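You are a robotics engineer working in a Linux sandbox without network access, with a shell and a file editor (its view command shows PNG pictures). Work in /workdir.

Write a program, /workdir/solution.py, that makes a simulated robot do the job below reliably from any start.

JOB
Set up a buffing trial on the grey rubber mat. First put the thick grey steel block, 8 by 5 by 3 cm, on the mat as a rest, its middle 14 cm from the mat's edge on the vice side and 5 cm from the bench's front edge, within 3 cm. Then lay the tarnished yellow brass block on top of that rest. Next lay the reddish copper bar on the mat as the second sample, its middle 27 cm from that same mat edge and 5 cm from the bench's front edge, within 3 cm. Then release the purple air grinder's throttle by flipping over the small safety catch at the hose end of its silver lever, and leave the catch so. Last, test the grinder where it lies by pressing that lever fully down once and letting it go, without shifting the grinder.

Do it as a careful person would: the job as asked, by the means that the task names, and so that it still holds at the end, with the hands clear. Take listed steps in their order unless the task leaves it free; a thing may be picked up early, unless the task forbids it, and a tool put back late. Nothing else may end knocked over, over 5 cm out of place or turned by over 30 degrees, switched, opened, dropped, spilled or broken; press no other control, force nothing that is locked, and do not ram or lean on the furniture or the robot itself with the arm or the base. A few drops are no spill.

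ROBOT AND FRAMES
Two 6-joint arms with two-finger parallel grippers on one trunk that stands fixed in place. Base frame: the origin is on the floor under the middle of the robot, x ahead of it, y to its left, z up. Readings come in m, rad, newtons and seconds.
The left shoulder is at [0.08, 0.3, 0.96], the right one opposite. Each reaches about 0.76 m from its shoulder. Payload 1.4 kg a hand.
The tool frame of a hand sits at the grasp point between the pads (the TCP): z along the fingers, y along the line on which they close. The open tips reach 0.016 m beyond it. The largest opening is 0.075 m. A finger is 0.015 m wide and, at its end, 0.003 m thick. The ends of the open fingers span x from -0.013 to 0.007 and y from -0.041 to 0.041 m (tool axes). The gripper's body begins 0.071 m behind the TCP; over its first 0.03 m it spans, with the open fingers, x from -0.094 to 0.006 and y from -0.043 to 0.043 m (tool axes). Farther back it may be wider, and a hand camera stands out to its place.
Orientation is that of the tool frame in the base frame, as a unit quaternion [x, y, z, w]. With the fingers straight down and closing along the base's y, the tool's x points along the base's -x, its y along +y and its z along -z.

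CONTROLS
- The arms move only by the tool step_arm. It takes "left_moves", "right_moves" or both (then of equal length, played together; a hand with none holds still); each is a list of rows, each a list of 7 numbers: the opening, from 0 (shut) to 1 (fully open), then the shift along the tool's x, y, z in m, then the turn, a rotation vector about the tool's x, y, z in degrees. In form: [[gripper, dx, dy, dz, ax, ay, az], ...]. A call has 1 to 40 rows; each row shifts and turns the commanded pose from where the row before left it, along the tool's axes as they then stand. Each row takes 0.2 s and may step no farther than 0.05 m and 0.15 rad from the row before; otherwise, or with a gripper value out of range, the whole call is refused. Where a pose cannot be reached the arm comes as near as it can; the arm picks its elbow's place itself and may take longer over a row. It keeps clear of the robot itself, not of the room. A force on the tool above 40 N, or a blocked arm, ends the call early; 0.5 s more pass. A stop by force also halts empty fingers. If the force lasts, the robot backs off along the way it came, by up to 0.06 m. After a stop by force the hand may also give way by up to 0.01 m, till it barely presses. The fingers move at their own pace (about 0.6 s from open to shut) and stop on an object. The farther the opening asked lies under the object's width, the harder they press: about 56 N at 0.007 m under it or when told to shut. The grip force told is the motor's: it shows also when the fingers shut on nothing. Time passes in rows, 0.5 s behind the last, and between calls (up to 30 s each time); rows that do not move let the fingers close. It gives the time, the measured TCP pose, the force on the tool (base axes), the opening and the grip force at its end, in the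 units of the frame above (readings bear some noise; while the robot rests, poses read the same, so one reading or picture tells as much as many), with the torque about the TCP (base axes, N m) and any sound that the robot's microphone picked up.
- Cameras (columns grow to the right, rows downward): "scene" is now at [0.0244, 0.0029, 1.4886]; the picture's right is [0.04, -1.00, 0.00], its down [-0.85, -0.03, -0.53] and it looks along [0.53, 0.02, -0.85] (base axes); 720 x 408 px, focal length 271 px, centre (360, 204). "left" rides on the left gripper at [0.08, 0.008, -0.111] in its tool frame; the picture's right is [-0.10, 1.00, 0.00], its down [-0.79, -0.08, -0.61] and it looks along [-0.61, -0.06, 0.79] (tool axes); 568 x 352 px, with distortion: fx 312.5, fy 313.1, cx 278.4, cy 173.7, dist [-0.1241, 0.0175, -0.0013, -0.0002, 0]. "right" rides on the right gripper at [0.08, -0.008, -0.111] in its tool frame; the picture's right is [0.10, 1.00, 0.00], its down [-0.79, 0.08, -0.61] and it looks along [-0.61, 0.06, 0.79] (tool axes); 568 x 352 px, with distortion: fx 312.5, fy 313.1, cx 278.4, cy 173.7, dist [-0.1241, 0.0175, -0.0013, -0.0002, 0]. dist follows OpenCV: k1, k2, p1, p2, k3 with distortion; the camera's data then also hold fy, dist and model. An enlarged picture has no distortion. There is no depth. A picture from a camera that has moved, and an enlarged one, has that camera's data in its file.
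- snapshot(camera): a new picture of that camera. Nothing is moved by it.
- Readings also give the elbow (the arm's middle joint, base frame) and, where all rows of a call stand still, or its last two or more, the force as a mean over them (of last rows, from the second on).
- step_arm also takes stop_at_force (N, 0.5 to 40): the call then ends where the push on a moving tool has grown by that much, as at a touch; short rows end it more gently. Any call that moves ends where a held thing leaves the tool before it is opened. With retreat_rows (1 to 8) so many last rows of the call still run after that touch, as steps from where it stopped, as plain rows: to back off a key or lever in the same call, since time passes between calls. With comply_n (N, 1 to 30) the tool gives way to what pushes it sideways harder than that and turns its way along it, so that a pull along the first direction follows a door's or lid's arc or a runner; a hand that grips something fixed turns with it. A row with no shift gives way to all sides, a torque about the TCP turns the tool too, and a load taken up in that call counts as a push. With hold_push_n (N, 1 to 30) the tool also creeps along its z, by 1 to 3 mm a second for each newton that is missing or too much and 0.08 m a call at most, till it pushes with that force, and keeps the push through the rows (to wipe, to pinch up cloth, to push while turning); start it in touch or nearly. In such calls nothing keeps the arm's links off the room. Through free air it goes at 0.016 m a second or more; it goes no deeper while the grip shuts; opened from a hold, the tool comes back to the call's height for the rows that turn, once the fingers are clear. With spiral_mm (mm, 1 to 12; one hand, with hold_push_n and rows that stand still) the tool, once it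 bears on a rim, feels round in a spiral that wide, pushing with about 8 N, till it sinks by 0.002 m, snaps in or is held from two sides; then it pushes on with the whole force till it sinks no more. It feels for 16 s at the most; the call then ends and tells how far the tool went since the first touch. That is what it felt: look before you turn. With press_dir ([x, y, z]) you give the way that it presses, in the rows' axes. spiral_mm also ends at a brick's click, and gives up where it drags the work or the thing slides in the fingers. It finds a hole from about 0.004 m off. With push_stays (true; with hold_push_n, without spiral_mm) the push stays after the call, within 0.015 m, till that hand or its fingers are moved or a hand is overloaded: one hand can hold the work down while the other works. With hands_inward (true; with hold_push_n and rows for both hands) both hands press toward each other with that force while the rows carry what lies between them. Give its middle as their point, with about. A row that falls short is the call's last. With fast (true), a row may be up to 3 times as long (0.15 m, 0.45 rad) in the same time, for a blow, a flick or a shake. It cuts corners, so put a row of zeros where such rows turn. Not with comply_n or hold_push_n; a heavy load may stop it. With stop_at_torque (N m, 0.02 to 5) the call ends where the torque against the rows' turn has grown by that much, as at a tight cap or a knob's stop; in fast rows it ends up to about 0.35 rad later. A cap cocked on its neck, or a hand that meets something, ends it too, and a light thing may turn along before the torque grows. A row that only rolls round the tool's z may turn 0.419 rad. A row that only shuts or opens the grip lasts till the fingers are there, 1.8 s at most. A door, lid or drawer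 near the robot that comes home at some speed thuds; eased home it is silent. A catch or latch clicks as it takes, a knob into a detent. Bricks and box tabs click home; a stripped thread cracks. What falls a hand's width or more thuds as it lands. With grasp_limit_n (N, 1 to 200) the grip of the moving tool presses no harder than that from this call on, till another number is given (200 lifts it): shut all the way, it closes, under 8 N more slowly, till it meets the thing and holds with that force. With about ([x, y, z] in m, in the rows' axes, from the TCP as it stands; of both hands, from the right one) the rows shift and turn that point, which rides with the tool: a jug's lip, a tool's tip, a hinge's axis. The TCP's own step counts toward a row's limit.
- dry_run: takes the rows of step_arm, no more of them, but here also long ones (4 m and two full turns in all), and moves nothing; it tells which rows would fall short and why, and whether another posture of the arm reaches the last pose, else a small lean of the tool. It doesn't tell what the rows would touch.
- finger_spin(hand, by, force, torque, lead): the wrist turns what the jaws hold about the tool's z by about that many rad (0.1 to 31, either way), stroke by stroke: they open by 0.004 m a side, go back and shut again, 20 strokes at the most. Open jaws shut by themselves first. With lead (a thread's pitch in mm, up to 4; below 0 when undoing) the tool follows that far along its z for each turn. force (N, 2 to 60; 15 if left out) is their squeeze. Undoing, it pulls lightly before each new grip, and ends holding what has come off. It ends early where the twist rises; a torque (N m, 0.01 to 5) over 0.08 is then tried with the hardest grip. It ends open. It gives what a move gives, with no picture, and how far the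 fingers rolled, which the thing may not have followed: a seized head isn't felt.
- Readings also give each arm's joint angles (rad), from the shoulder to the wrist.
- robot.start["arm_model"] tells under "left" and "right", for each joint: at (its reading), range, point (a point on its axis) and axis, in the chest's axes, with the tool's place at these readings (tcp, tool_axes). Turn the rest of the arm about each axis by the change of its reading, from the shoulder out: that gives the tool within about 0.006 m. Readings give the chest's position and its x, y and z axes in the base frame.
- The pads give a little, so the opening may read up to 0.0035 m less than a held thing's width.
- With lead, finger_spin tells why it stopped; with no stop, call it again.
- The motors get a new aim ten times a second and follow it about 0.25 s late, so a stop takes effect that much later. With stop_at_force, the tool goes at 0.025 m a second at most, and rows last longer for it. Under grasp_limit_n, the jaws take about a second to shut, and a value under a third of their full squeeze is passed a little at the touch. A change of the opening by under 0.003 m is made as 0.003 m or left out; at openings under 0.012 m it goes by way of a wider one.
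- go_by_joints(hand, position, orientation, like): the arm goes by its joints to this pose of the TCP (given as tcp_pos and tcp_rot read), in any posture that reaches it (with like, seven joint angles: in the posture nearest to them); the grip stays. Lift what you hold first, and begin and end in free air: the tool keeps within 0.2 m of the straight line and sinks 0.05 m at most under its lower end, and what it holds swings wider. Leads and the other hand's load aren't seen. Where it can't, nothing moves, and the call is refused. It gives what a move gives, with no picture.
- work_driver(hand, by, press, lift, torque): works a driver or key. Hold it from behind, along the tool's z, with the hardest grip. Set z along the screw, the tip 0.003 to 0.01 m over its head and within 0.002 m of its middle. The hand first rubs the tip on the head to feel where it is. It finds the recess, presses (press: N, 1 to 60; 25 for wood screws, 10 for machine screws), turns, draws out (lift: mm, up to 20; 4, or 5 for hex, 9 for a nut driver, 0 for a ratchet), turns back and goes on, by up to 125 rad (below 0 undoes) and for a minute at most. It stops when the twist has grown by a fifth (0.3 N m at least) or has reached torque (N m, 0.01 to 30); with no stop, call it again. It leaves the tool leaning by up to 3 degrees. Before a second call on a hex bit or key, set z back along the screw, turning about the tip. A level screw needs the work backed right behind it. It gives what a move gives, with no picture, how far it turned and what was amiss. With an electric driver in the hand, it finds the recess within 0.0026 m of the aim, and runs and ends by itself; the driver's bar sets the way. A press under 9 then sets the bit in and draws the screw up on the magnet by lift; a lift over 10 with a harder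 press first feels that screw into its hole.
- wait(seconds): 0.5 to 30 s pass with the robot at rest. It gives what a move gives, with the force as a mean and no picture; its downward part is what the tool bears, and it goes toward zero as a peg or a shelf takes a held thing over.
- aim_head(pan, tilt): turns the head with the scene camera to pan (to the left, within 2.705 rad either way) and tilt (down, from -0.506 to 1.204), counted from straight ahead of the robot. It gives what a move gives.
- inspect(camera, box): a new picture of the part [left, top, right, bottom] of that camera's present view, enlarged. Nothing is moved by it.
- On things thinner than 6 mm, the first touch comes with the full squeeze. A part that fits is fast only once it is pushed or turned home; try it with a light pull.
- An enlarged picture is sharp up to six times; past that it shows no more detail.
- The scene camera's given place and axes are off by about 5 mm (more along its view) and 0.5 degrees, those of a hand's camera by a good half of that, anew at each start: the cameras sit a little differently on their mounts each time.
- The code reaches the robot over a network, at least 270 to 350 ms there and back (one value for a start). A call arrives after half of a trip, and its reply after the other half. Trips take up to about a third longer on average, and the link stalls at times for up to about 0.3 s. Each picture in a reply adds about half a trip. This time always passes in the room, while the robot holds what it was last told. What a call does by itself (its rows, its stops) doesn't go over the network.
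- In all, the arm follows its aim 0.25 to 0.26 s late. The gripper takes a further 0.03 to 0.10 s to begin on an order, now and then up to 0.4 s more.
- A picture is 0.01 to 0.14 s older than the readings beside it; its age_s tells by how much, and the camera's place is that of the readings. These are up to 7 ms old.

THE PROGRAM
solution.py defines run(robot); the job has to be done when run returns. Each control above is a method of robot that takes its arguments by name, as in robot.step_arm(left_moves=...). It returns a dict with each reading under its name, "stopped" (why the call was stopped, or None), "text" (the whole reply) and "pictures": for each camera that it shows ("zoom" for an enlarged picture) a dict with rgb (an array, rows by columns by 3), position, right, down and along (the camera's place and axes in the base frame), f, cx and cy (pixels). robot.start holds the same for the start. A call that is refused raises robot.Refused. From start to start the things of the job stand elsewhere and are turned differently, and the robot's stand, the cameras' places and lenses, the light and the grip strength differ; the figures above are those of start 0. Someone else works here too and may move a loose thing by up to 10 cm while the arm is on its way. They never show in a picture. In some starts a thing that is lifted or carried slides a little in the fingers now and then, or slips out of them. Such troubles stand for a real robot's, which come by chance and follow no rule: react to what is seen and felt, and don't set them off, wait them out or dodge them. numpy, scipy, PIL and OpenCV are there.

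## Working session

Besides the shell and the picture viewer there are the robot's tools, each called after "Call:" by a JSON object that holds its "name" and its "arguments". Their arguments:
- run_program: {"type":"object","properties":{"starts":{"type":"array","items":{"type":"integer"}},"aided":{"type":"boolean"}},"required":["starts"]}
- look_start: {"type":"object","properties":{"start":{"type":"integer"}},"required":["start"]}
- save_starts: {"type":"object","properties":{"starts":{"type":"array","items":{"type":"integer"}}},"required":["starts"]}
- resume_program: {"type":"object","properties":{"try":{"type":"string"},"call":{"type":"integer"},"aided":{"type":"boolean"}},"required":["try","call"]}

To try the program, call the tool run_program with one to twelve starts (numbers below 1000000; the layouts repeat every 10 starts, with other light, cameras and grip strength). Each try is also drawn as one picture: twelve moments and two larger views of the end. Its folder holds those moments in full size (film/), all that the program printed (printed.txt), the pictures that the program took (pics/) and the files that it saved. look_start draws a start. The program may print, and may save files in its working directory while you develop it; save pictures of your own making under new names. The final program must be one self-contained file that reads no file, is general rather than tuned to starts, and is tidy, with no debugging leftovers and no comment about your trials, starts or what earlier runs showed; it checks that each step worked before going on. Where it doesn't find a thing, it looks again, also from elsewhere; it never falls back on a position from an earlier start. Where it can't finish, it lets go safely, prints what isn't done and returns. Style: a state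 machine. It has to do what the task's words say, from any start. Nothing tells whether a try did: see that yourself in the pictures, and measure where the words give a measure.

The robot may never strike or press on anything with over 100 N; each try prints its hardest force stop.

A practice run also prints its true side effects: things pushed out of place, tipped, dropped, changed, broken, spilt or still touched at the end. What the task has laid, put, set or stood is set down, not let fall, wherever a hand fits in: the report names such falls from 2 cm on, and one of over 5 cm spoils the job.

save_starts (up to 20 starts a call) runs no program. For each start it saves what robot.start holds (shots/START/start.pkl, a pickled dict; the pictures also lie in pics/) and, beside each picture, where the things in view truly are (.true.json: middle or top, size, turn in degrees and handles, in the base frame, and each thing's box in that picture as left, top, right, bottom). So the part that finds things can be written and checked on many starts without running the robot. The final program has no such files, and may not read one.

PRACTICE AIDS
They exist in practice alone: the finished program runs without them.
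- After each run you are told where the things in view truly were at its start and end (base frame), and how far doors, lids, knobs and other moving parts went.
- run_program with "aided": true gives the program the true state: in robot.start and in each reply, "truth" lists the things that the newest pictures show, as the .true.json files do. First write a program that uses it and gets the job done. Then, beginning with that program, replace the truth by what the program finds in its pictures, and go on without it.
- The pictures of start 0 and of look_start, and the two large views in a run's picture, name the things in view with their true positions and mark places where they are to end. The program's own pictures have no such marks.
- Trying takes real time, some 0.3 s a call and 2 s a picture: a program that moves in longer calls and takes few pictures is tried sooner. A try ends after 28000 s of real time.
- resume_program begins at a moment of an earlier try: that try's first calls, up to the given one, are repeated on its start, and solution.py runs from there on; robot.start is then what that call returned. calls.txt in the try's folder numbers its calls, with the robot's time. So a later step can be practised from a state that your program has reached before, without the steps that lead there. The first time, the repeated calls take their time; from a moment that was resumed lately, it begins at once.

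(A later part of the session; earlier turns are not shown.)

```bash
cd /workdir; ls; ls runs | tail -20; wc -l src/*.py dev/*.py; cat src/a_head.py src/b_view.py
```

```text
dev
pics
runs
shots
solution.py
src
start0
009_start2
010_start2
011_start2
012_start2
013_start2
014_start15
014_start2
014_start21
015_start2
016_start2
017_start2
017_start20
018_start2
019_start2
019_start5
020_start20
021_start20
021_start21
021_start23
021_start5
  115 src/a_head.py
  152 src/b_view.py
  303 src/c_find.py
  163 src/d_body.py
  137 src/e_arm.py
  192 src/f_bench.py
  135 src/g_sight.py
  219 src/h_plan.py
  139 src/j_job.py
   32 dev/base.py
   84 dev/dbg.py
   64 dev/draw.py
   26 dev/kin.py
   77 dev/lib.py
    8 dev/mont.py
   11 dev/pics.py
   13 dev/show.py
   24 dev/t_plan.py
   13 dev/util.py
 1907 total
"""Sets up a buffing trial: steel rest, brass block, copper bar, safety catch, throttle test.

The head camera finds the things on the bench. Before each contact, the hand's own camera is
matched to them, which tells how far the hand truly is from its readings.
"""
import itertools
from dataclasses import dataclass, field, replace

import cv2
import numpy as np
from scipy import ndimage
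from scipy.optimize import least_squares
from scipy.sparse.csgraph import dijkstra
from scipy.spatial.transform import Rotation

BENCH_Z = 0.88
MAT_Z = BENCH_Z + 0.008
UP = np.array([0.0, 0.0, 1.0])
SIZES = {"steel": (0.08, 0.05, 0.03), "brass": (0.06, 0.03, 0.02), "copper": (0.09, 0.025, 0.016)}
DENSITIES = {"steel": 7850, "brass": 8500, "copper": 8900}


# ---------------------------------------------------------------- geometry

def turn(vector):
    """Rotation matrix of a rotation vector (rad); a stack of vectors gives a stack."""
    return Rotation.from_rotvec(vector).as_matrix()


def turn_vector(matrix):
    return Rotation.from_matrix(matrix).as_rotvec()


def yawed(angle):
    return turn(np.multiply.outer(angle, UP))


def unit(vector):
    return vector / np.linalg.norm(vector, axis=-1, keepdims=True)


def wrap(angle, period=2 * np.pi):
    return (angle + period / 2) % period - period / 2


@dataclass
class Pose:
    """A place and its axes (the columns of R)."""
    p: np.ndarray
    R: np.ndarray

    def __matmul__(self, other):
        return Pose(self.p + self.R @ other.p, self.R @ other.R)

    def inverse(self):
        return Pose(-self.R.T @ self.p, self.R.T)

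    def to_world(self, points):
        return np.asarray(points) @ self.R.T + self.p

    def to_local(self, points):
        return (np.asarray(points) - self.p) @ self.R

    def moved(self, shift):
        return Pose(self.p + shift, self.R)

    def nudged(self, step, about):
        """Shifted by step[:3] and turned by step[3:] about a point, in the world's axes."""
        spin = cv2.Rodrigues(np.asarray(step[3:], float))[0]
        return Pose(about + spin @ (self.p - about) + step[:3], spin @ self.R)

    @property
    def yaw(self):
        return np.arctan2(self.R[1, 0], self.R[0, 0])


@dataclass
class Box:
    pose: Pose
    size: np.ndarray

    SIGNS = np.array(list(itertools.product((-1, 1), repeat=3)))

    @property
    def top(self):
        return self.pose.p[2] + self.size[2] / 2

    @property
    def bottom(self):
        return self.pose.p[2] - self.size[2] / 2

    def corners(self):
        return self.pose.to_world(self.SIGNS * self.size / 2)

    def distance(self, points):
        over = np.abs(self.pose.to_local(points)) - self.size / 2
        return np.linalg.norm(np.maximum(over, 0), axis=-1) + np.minimum(over.max(axis=-1), 0)

    def edges(self, eye):
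        """The edges seen from eye, and for each how far it can be trusted."""
        half = self.size / 2
        local_eye = self.pose.to_local(eye)
        found, weights = [], []
        for along in range(3):
            a, b = (along + 1) % 3, (along + 2) % 3
            for sa, sb in itertools.product((-1, 1), repeat=2):
                facing = int(sa * local_eye[a] > half[a]) + int(sb * local_eye[b] > half[b])
                if facing:
                    ends = np.zeros((2, 3))
                    ends[:, along] = -0.88 * half[along], 0.88 * half[along]
                    ends[:, a], ends[:, b] = sa * (half[a] - 0.0004), sb * (half[b] - 0.0004)
                    found.append(self.pose.to_world(ends))
                    weights.append(1.0 if facing == 1 else 0.35)
        return np.array(found), np.array(weights)


# ---------------------------------------------------------------- pictures

class View:
    """A picture without distortion and the place of its camera."""

    def __init__(self, picture):
        self.rgb = np.asarray(picture["rgb"])
        self.f = picture["f"]
        self.centre = np.array([picture["cx"], picture["cy"]]) - 0.5
        axes = np.column_stack([picture[key] for key in ("right", "down", "along")])
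        self.pose = Pose(np.array(picture["position"], float), Rotation.from_matrix(axes).as_matrix())
        self.shape = np.array(self.rgb.shape[1::-1])
        self.hidden = np.zeros(self.rgb.shape[:2], np.float32)
        logs = np.log(cv2.GaussianBlur(self.rgb.astype(np.float32), (0, 0), 0.9) + 12)
        red, green, blue = np.moveaxis(logs, 2, 0)
        self.tones = np.dstack([(red + 2 * green + blue) / 4, red - green, green - blue])
        weighted = without_ribs(self.tones) * np.float32([1, 2.5, 2])
        self.slopes = cv2.Sobel(weighted, -1, 1, 0) / 8, cv2.Sobel(weighted, -1, 0, 1) / 8

    def project(self, points, pose=None):
        local = (pose or self.pose).to_local(points)
        return self.centre + self.f * local[..., :2] / np.maximum(local[..., 2:], 1e-3)

    def rays(self, pixels):
        flat = (np.asarray(pixels, float) - self.centre) / self.f
        return np.concatenate([flat, np.ones(flat.shape[:-1] + (1,))], axis=-1) @ self.pose.R.T

    def on_level(self, pixels, z):
        rays = self.rays(pixels)
        return self.pose.p + rays * (z - self.pose.p[2]) / rays[..., 2:]

    def shows(self, pixels, border=2):
        inside = ((pixels > border) & (pixels < self.shape - 1 - border)).all(axis=-1)
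        return inside & (sample(self.hidden, pixels) < 0.5)

    def hide(self, points, grow=3):
        """Marks the outline of a convex body as telling nothing about what lies behind."""
        hull = cv2.convexHull(np.clip(self.project(points), -5000, 5000).astype(np.int32))
        cv2.fillConvexPoly(self.hidden, hull, 1.0)
        if grow:
            cv2.polylines(self.hidden, [hull], True, 1.0, 2 * grow)

    def slope_across(self, pixels, normals):
        return sum(sample(self.slopes[k], pixels) * normals[..., k, None] for k in range(2))


def without_ribs(tones):
    """The tones with the purple sleeve painted over evenly, since its ribs look all alike."""
    purple = ((tones[..., 1] > 0.09) & (tones[..., 2] < -0.12)).astype(np.uint8)
    count, labels, stats, _ = cv2.connectedComponentsWithStats(cv2.dilate(purple, np.ones((7, 7), np.uint8)))
    if count < 2:
        return tones
    sleeve = (labels == 1 + stats[1:, cv2.CC_STAT_AREA].argmax()) & (purple > 0)
    if sleeve.sum() < 150:
        return tones
    gap = 2 * int(np.sqrt(sleeve.sum()) / 10) + 3
    cover = cv2.morphologyEx(sleeve.astype(np.float32), cv2.MORPH_CLOSE, cv2.getStructuringElement(cv2.MORPH_ELLIPSE, (gap, gap)))
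    cover = cv2.GaussianBlur(cv2.erode(cover, np.ones((3, 3), np.uint8)), (0, 0), 0.9)[..., None]
    return tones * (1 - cover) + np.median(tones[sleeve], axis=0) * cover


def sample(image, pixels):
    """The image's values at any array of pixel places."""
    flat = np.asarray(pixels, np.float32).reshape(-1, 2)
    count = len(flat)
    grid = np.resize(flat, (-(-count // 1024), 1024, 2)) if count > 1024 else flat[None]
    values = cv2.remap(image, grid, None, cv2.INTER_LINEAR, borderMode=cv2.BORDER_REPLICATE)
    return values.reshape((-1,) + image.shape[2:])[:count].reshape(np.shape(pixels)[:-1] + image.shape[2:])


def firmness(slope):
    """0 for no edge, near 1 for a clear one."""
    strength = (slope ** 2).sum(axis=-1)
    return strength / (strength + 0.03 ** 2)


def trace_edge(view, ends, reach):
    """Seeks the straight edge near a line of pixels: two points on it, as shares of the line and
    pixels, its normal and its firmness; None if too little of the line is in view."""
    length = np.linalg.norm(ends[1] - ends[0])
    if not 5 < length < 5000:
        return None
    shares = np.linspace(0, 1, int(np.clip(length / 2, 8, 60)))
    normal = (ends[1] - ends[0])[::-1] * (-1, 1) / length
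    points = ends[0] + shares[:, None] * (ends[1] - ends[0])
    seen = view.shows(points)
    if seen.sum() < 6:
        return None
    shares, points = shares[seen], points[seen]
    offsets = np.arange(-2 * reach, 2 * reach + 1) / 2
    slopes = view.slope_across(points[:, None] + offsets[:, None] * normal, normal)
    first, last = np.meshgrid(*[np.arange(len(offsets))] * 2, indexing="ij")
    blend = (shares - shares[0]) / (shares[-1] - shares[0])
    index = np.rint(first[..., None] * (1 - blend) + last[..., None] * blend).astype(int)
    along = slopes[np.arange(len(points)), index]
    parts = np.stack([part.mean(axis=2) for part in np.array_split(along, 3, axis=2)], axis=2)
    size = np.sqrt(np.linalg.norm(parts, axis=-1)).mean(axis=-1)
    size *= 1 - 0.15 * (offsets[first] ** 2 + offsets[last] ** 2) / reach ** 2
    size[np.abs(offsets[first] - offsets[last]) > 1 + 0.15 * length * (shares[-1] - shares[0])] = 0
    i, j = np.unravel_index(size.argmax(), size.shape)
    found = np.array([points[0] + offsets[i] * normal, points[-1] + offsets[j] * normal])
    cover = min(1.0, length * (shares[-1] - shares[0]) / 40)
    return shares[[0, -1]], found, normal, firmness(parts[i, j]).mean() * np.sqrt(cover)


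def fit_edges(view, lines, weights, camera_at, spread, start, reaches):
    """Finds the parameters for which the camera pose camera_at(parameters) lays the 3D lines on
    the picture's edges; spread is how far each may be expected to lie from zero."""
    state = np.array(start, float)
    for reach in reaches:
        pose = camera_at(state)
        points, pixels, normals, trust = [], [], [], []
        for line, weight in zip(lines, weights):
            traced = trace_edge(view, view.project(line, pose), reach)
            if traced:
                shares, found, normal, firm = traced
                depth = pose.to_local(line)[:, 2]
                shares = shares / depth[1] / (shares / depth[1] + (1 - shares) / depth[0])
                points += list(line[0] + shares[:, None] * (line[1] - line[0]))
                pixels += list(found)
                normals += [normal] * 2
                trust += [weight * firm] * 2
        if not points:
            break
        points, pixels, normals, trust = map(np.array, (points, pixels, normals, trust))
        soft = max(0.8, reach / 3)

        def misses(scaled):
            off = ((view.project(points, camera_at(scaled * spread)) - pixels) * normals).sum(axis=1)
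            off = np.sign(off) * soft * np.sqrt(np.log1p((off / soft) ** 2))
            return np.r_[off * trust / 0.6, scaled]

        state = least_squares(misses, state / spread, method="lm", max_nfev=120).x * spread
    return state


def edge_support(view, lines, weights, pose=None):
    """How firmly the picture shows these lines (0 to 1), and which share of them is in view."""
    firm = seen = whole = 0.0
    for ends, weight in zip(view.project(lines, pose), weights):
        length = np.linalg.norm(ends[1] - ends[0])
        points = np.linspace(ends[0], ends[1], 12)
        normal = (ends[1] - ends[0])[::-1] * (-1, 1) / max(length, 1e-6)
        slopes = view.slope_across(points + np.array([-1, 0, 1])[:, None, None] * normal, normal)
        shown = view.shows(points).reshape(3, 4).all(axis=1)
        best = firmness(slopes.reshape(3, 3, 4, 3).mean(axis=2)).max(axis=0)
        firm += weight * length * (best * shown).mean()
        seen += weight * length * shown.mean()
        whole += weight * length
    return firm / max(seen, 1e-6), seen / max(whole, 1e-6)
```

```bash
cd /workdir; cat src/d_body.py src/e_arm.py
```

```text
# ---------------------------------------------------------------- the robot's body

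FULL_OPENING = 0.075
TIP = np.array([0.005, 0.0, 0.013])  # the fingers' lowest corner, in the tool frame
# Slices through a finger: z, the x of its slanted edge, its thickness.
FINGER = np.array([[0.013, -0.004, 0.003], [0.002, -0.012, 0.005], [-0.012, -0.024, 0.007],
                   [-0.024, -0.037, 0.012], [-0.036, -0.052, 0.017], [-0.046, -0.070, 0.021],
                   [-0.054, -0.094, 0.024], [-0.071, -0.094, 0.024]])


def aimed(heading, tilt, lean=0.0):
    """Tool axes for fingers that point down, tilted forward along the heading, leaning sideways."""
    heading, tilt, lean = np.broadcast_arrays(heading, tilt, lean)
    angles = np.stack([heading, lean, np.pi - tilt], axis=-1)
    return Rotation.from_euler("ZXY", angles.reshape(-1, 3)).as_matrix().reshape(heading.shape + (3, 3))


def hand_balls(opening):
    """Balls (x, y, z, radius) that cover the hand, in the tool frame."""
    balls = []
    for z, far, thick in FINGER:
        for x in np.linspace(0.006, far, 2 + int((0.006 - far) / 0.016)):
            for side in (-1, 1):
                balls += [(x, side * (opening / 2 + out), z, 0.0) for out in (0.0, thick)]
    for x, y in itertools.product(np.linspace(-0.094, 0.006, 6), np.linspace(-0.044, 0.044, 5)):
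        balls += [(x, y, -0.072, 0.0), (x, y, -0.1, 0.0)]
    balls += [(-0.044, 0, z, 0.032) for z in (-0.12, -0.145)]
    balls += [(x, 0, -0.167, 0.04) for x in (-0.044, -0.09)]
    balls += [(x, 0, -0.128, 0.007) for x in (0.0, 0.02, 0.04, 0.06)]
    balls.append((0.083, 0, -0.128, 0.014))
    return np.array(balls)


def box_balls(box):
    """Points on a box's edges and faces, in the form of hand_balls."""
    steps = [np.linspace(-s / 2, s / 2, 2 + int(s / 0.018)) for s in box.size]
    points = box.pose.to_world(list(itertools.product(*steps)))
    return np.column_stack([points, np.zeros(len(points))])


class Linkage:
    """Closed-form postures of one arm."""

    STIFFNESS = np.array([80, 80, 80, 10, 10, 10])  # N m per rad
    FRICTION = np.array([4, 0, 9, 8, 6, 4.5]) / 1000  # how far a turning joint trails, in rad
    FRICTION_BY_REACH = np.array([0, 0.024, 0, 0, 0, 0])

    def __init__(self, model, chest):
        points, axes = np.array(model["point"]) + chest, np.array(model["axis"])
        self.limits = np.array(model["range"])[[1, 3, 4, 5, 6]]
        self.base = np.array([*points[0, :2], points[1, 2]])
        self.offset = np.linalg.norm(points[1] - self.base)
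        self.upper, self.fore = np.linalg.norm(np.diff(points[2:5], axis=0), axis=1)
        along = np.linalg.lstsq(np.column_stack([axes[5], -axes[6]]), points[6] - points[5], rcond=None)[0]
        wrist = points[5] + along[0] * axes[5]
        self.link = np.linalg.norm(wrist - points[4])
        self.wrist = np.array(model["tool_axes"]) @ (wrist - model["tcp"] - chest)
        bend = np.arccos(unit(points[3] - points[2]) @ unit(points[4] - points[3]))
        self.crook = model["at"][3] - bend

    def posture(self, p, R):
        """For stacks of tool poses: the spare reach (m, below 0 out of reach), then the angles,
        places and axes of the joints from the shoulder to the roll."""
        wrist = p + R @ self.wrist
        out = unit((wrist - self.base) * (1, 1, 0))
        across = np.cross(UP, out)
        fingers = R[..., 2]
        aside = (fingers * across).sum(axis=-1)
        flat = unit(fingers - aside[..., None] * across)
        joint = wrist - self.link * flat
        radial = ((joint - self.base) * out).sum(axis=-1) - self.offset
        rise = joint[..., 2] - self.base[2]
        span = np.hypot(radial, rise)
        cosine = (span ** 2 - self.upper ** 2 - self.fore ** 2) / (2 * self.upper * self.fore)
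        bend = np.arccos(np.clip(cosine, -1, 1))
        shoulder = np.arctan2(radial, rise) - np.arctan2(self.fore * np.sin(bend),
                                                         self.upper + self.fore * np.cos(bend))
        pitch = np.arctan2((flat * out).sum(axis=-1), flat[..., 2]) % (2 * np.pi)
        level = np.cross(across, flat)
        roll = np.arctan2((R[..., 1] * level).sum(axis=-1), (R[..., 0] * level).sum(axis=-1))
        angles = np.stack([shoulder, bend + self.crook, pitch - shoulder - bend - self.crook,
                           np.pi / 2 + np.arcsin(aside), roll], axis=-1)
        room = np.minimum(angles - self.limits[:, 0], self.limits[:, 1] - angles).min(axis=-1)
        spare = np.minimum.reduce([self.upper + self.fore - span, 0.15 * room, radial - 0.135])
        root = self.base + self.offset * out
        elbow = root + self.upper * (np.sin(shoulder)[..., None] * out + np.cos(shoulder)[..., None] * UP)
        return spare, angles, (root, elbow, joint, wrist, wrist), (across, across, across, level, fingers)

    def joints(self, pose):
        """The places and axes of all six joints, and the tool's shift and turn for a turn of each."""
        _, _, places, axes = self.posture(pose.p, pose.R)
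        places, axes = np.array((self.base, *places)), np.array((UP, *axes))
        return places, axes, np.hstack([np.cross(axes, pose.p - places), axes])

    def sliding(self, before, a, b):
        """Which way each joint has last turned (-1 to 1), after a move from a to b."""
        move = np.r_[b.p - a.p, turn_vector(b.R @ a.R.T)]
        return np.clip(before + np.linalg.lstsq(self.joints(b)[2].T, move, rcond=1e-3)[0] / 0.003, -1, 1)

    def braced(self, pose, push, sliding=0.0):
        """The command under which the springy joints reach the pose and there exert this force (N)."""
        places, axes, motions = self.joints(pose)
        gives = motions[:, :3] @ push / self.STIFFNESS
        friction = self.FRICTION + self.FRICTION_BY_REACH * abs(motions[1, 2]) + 0.07 * np.abs(gives) * (push[2] > 0)
        for place, axis, angle in reversed(list(zip(places, axes, gives + sliding * friction))):
            pose = pose.nudged(np.r_[0, 0, 0, axis * angle], place)
        return pose

    def solve(self, p, R):
        """The spare reach, and the middles of balls that cover the forearm."""
        spare, _, (_, elbow, joint, _, _), _ = self.posture(p, R)
        return spare, np.stack([joint + share * (elbow - joint) for share in (0, 0.2, 0.4, 0.6)], axis=-2)


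def clearance(boxes, p, R, balls, forearm=None, doubt=0.0):
    """For stacks of tool poses, the least gap between the balls and the boxes. A doubt about the
    tool's orientation (rad) takes off more of it the farther a ball is from the fingertips."""
    points = p[:, None] + balls[:, :3] @ R.transpose(0, 2, 1)
    radii = balls[:, 3] + doubt * np.linalg.norm(balls[:, :3], axis=1)
    if forearm is not None:
        points = np.concatenate([points, forearm], axis=1)
        radii = np.r_[radii, [0.045] * forearm.shape[1]]
    gap = np.full(len(p), 0.06)
    for box in boxes:
        near = np.flatnonzero(box.distance(p) < 0.4)
        if len(near):
            gap[near] = np.minimum(gap[near], (box.distance(points[near]) - radii).min(axis=1))
    return gap


def between(a, b, step=0.012, swing=0.07):
    """Evenly spaced poses from a (left out) to b, as stacks of places and axes."""
    spin = turn_vector(b.R @ a.R.T)
    count = int(np.ceil(max(np.linalg.norm(b.p - a.p) / step, np.linalg.norm(spin) / swing, 1)))
    shares = np.arange(1, count + 1)[:, None] / count
    return a.p + shares * (b.p - a.p), turn(shares * spin) @ a.R


def cheapest_route(nodes, costs, passable):
    """The cheapest way from nodes[0] to nodes[1], straightened; legs are tested once they are wanted."""
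    costs, tested = costs.copy(), set()
    for _ in range(120):
        total, before = dijkstra(costs, indices=0, return_predecessors=True)
        if not np.isfinite(total[1]):
            return None
        order = [1]
        while order[0] != 0:
            order.insert(0, before[order[0]])
        legs = set(zip(order, order[1:]))
        blocked = {(a, b) for a, b in legs - tested if not passable(nodes[a], nodes[b])}
        tested |= legs - blocked
        for a, b in blocked:
            costs[a, b] = np.inf
        if not blocked:
            ahead, route = [nodes[k] for k in order], []
            while len(ahead) > 1:
                reach = next(k for k in range(len(ahead) - 1, 0, -1) if k == 1 or passable(ahead[0], ahead[k]))
                ahead = ahead[reach:]
                route.append(ahead[0])
            return route
    return None


# ---------------------------------------------------------------- moving an arm

class Setback(Exception):
    """A step did not go as planned; the state machine looks again and retries."""


class Arm:
    """One arm. Its methods take true poses; `error` is how far these lie from the readings.
    `aim` is the reading asked for, `command` the same with allowances for friction and for `push`."""

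    FLEX = 0.055  # the share of the arm's give that its readings miss

    def __init__(self, robot, side):
        self.robot, self.side = robot, side
        self.linkage = Linkage(robot.start["arm_model"][side], np.array(robot.start["chest position"]))
        self.error, self.mount = np.zeros(6), np.zeros(3)
        self.matched = False
        self.take(robot.start)
        self.opening = self.width
        self.resume()

    def resume(self):
        """Goes on from where the arm was halted."""
        self.aim = self.command = self.reading
        self.push, self.sliding = np.zeros(3), np.zeros(6)

    def take(self, reply):
        def of(key):
            return np.array(reply[f"{self.side}_{key}"], float)
        self.reading = Pose(of("tcp_pos"), Rotation.from_quat(of("tcp_rot")).as_matrix())
        self.width, self.force = float(of("width")), of("ft_force")
        self.heard = " ".join(line for line in reply.get("text", "").splitlines() if line.startswith("heard"))

    @property
    def pose(self):
        pose = self.linkage.braced(self.reading, -self.FLEX * self.push)
        return pose.nudged(self.error, pose.p)

    @property
    def tip(self):
        return self.pose.to_world(TIP)

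    def as_read(self, p, R):
        return p - self.error[:3], turn(-self.error[3:]) @ R

    def solve(self, p, R):
        return self.linkage.solve(*self.as_read(p, R))

    def play(self, aims, push=None, **options):
        """Sends these aims as rows, easing to a new push or with one push for each. False if stopped."""
        pushes = push if np.ndim(push) == 2 else np.linspace(self.push, self.push if push is None else push, len(aims) + 1)[1:]
        steps, last, former, sliding = [], self.command, self.aim, self.sliding
        for aim, exerted in zip(aims, pushes):
            sliding, former = self.linkage.sliding(sliding, former, aim), aim
            braced = self.linkage.braced(aim, exerted * (1 + self.FLEX), sliding)
            for place, axes in zip(*between(last, braced, 0.045, 0.14)):
                command = Pose(place, axes)
                step = last.inverse() @ command
                row = [self.opening / FULL_OPENING, *step.p.tolist(), *np.degrees(turn_vector(step.R)).tolist()]
                steps.append((row, command, aim, exerted, sliding))
                last = command
        for first in range(0, len(steps), 40):
            batch = steps[first:first + 40]
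            reply = self.robot.step_arm(**{f"{self.side}_moves": [step[0] for step in batch]}, **options)
            self.take(reply)
            _, self.command, self.aim, self.push, self.sliding = batch[-1]
            if reply["stopped"] or "out of reach" in reply["text"]:
                self.resume()
                return False
        return True

    def follow(self, route, step=0.025, **options):
        """Moves through true poses, easing in and out of each leg."""
        aims, last = [], self.aim
        for pose in route:
            goal = Pose(*self.as_read(pose.p, pose.R))
            spin = turn_vector(goal.R @ last.R.T)
            size = max(np.linalg.norm(goal.p - last.p) / step, np.linalg.norm(spin) / min(0.12, 5 * step))
            paces = np.ones(max(1, int(np.ceil(size + 0.8 * (size > 1)))))
            paces[[0, -1]] = 0.6 if len(paces) > 2 else 1
            for share in np.cumsum(paces) / paces.sum():
                aims.append(Pose(last.p + share * (goal.p - last.p), turn(share * spin) @ last.R))
            last = goal
        if not self.play(aims, **options):
            raise Setback(f"the {self.side} arm was stopped on its way")

    def close_in(self, goal, gain=1.0, step=0.005, **options):
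        """Moves on by what the readings still lack of the goal, which works off the joints' lag."""
        lack = np.r_[goal.p - self.pose.p, turn_vector(goal.R @ self.pose.R.T)]
        places, axes = between(self.aim, self.aim.nudged(gain * lack, self.aim.p), step, 0.04)
        if not self.play([Pose(*pose) for pose in zip(places, axes)], **options):
            raise Setback(f"the {self.side} hand met something")

    def settle(self, goal, within=0.0015, tries=3):
        for _ in range(tries):
            miss = np.linalg.norm(goal.p - self.pose.p)
            if miss > 0.03:
                raise Setback(f"the {self.side} hand does not get where it is sent")
            if miss > within:
                self.close_in(goal, 0.8)

    def approach(self, contact, back=(0.03, 0.008)):
        """Goes in along the fingers, feeling for anything in the way."""
        for distance in back:
            self.close_in(contact.moved(-distance * contact.R[:, 2]), stop_at_force=25)
        self.close_in(contact, stop_at_force=25)
        self.settle(contact, tries=2)

    def bear(self, push, frame):
        """Bears on what the fingertips touch with this force, and keeps them in the frame's x-z plane."""
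        across, here = frame.R[:, 1], self.pose.p - self.error[:3]
        aside = across @ (self.aim.p - here) - 0.7 * frame.to_local(self.tip)[1]
        if not self.play([Pose(here + aside * across, self.aim.R)] * 2, push):
            raise Setback(f"the {self.side} hand was stopped while it pushed")

    def relax(self):
        """Lets the push die away, without meaning to move."""
        self.play([self.aim] * (2 + int(np.linalg.norm(self.push))), np.zeros(3))

    def set_opening(self, opening):
        self.opening = float(np.clip(opening, 0, FULL_OPENING))
        self.play([self.aim])

    def parked(self, swing=1.0):
        """A pose drawn back from the bench and swung outward, out of the head camera's way."""
        heading = swing * np.radians(55) * np.sign(self.linkage.base[1])
        place = self.linkage.base + yawed(heading) @ (0.21, 0, 0.10)
        return Pose(place, aimed(heading, np.radians(20)))

    def withdraw(self):
        """The first move, before anything is known: straight back from the bench, up, then aside."""
        self.set_opening(0.03)
        ahead = self.parked(0.0)
        back = Pose(np.array([ahead.p[0], *self.pose.p[1:]]), self.pose.R)
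        self.follow([back, Pose(np.array([*back.p[:2], ahead.p[2]]), ahead.R), self.parked(0.5), self.parked()])
```

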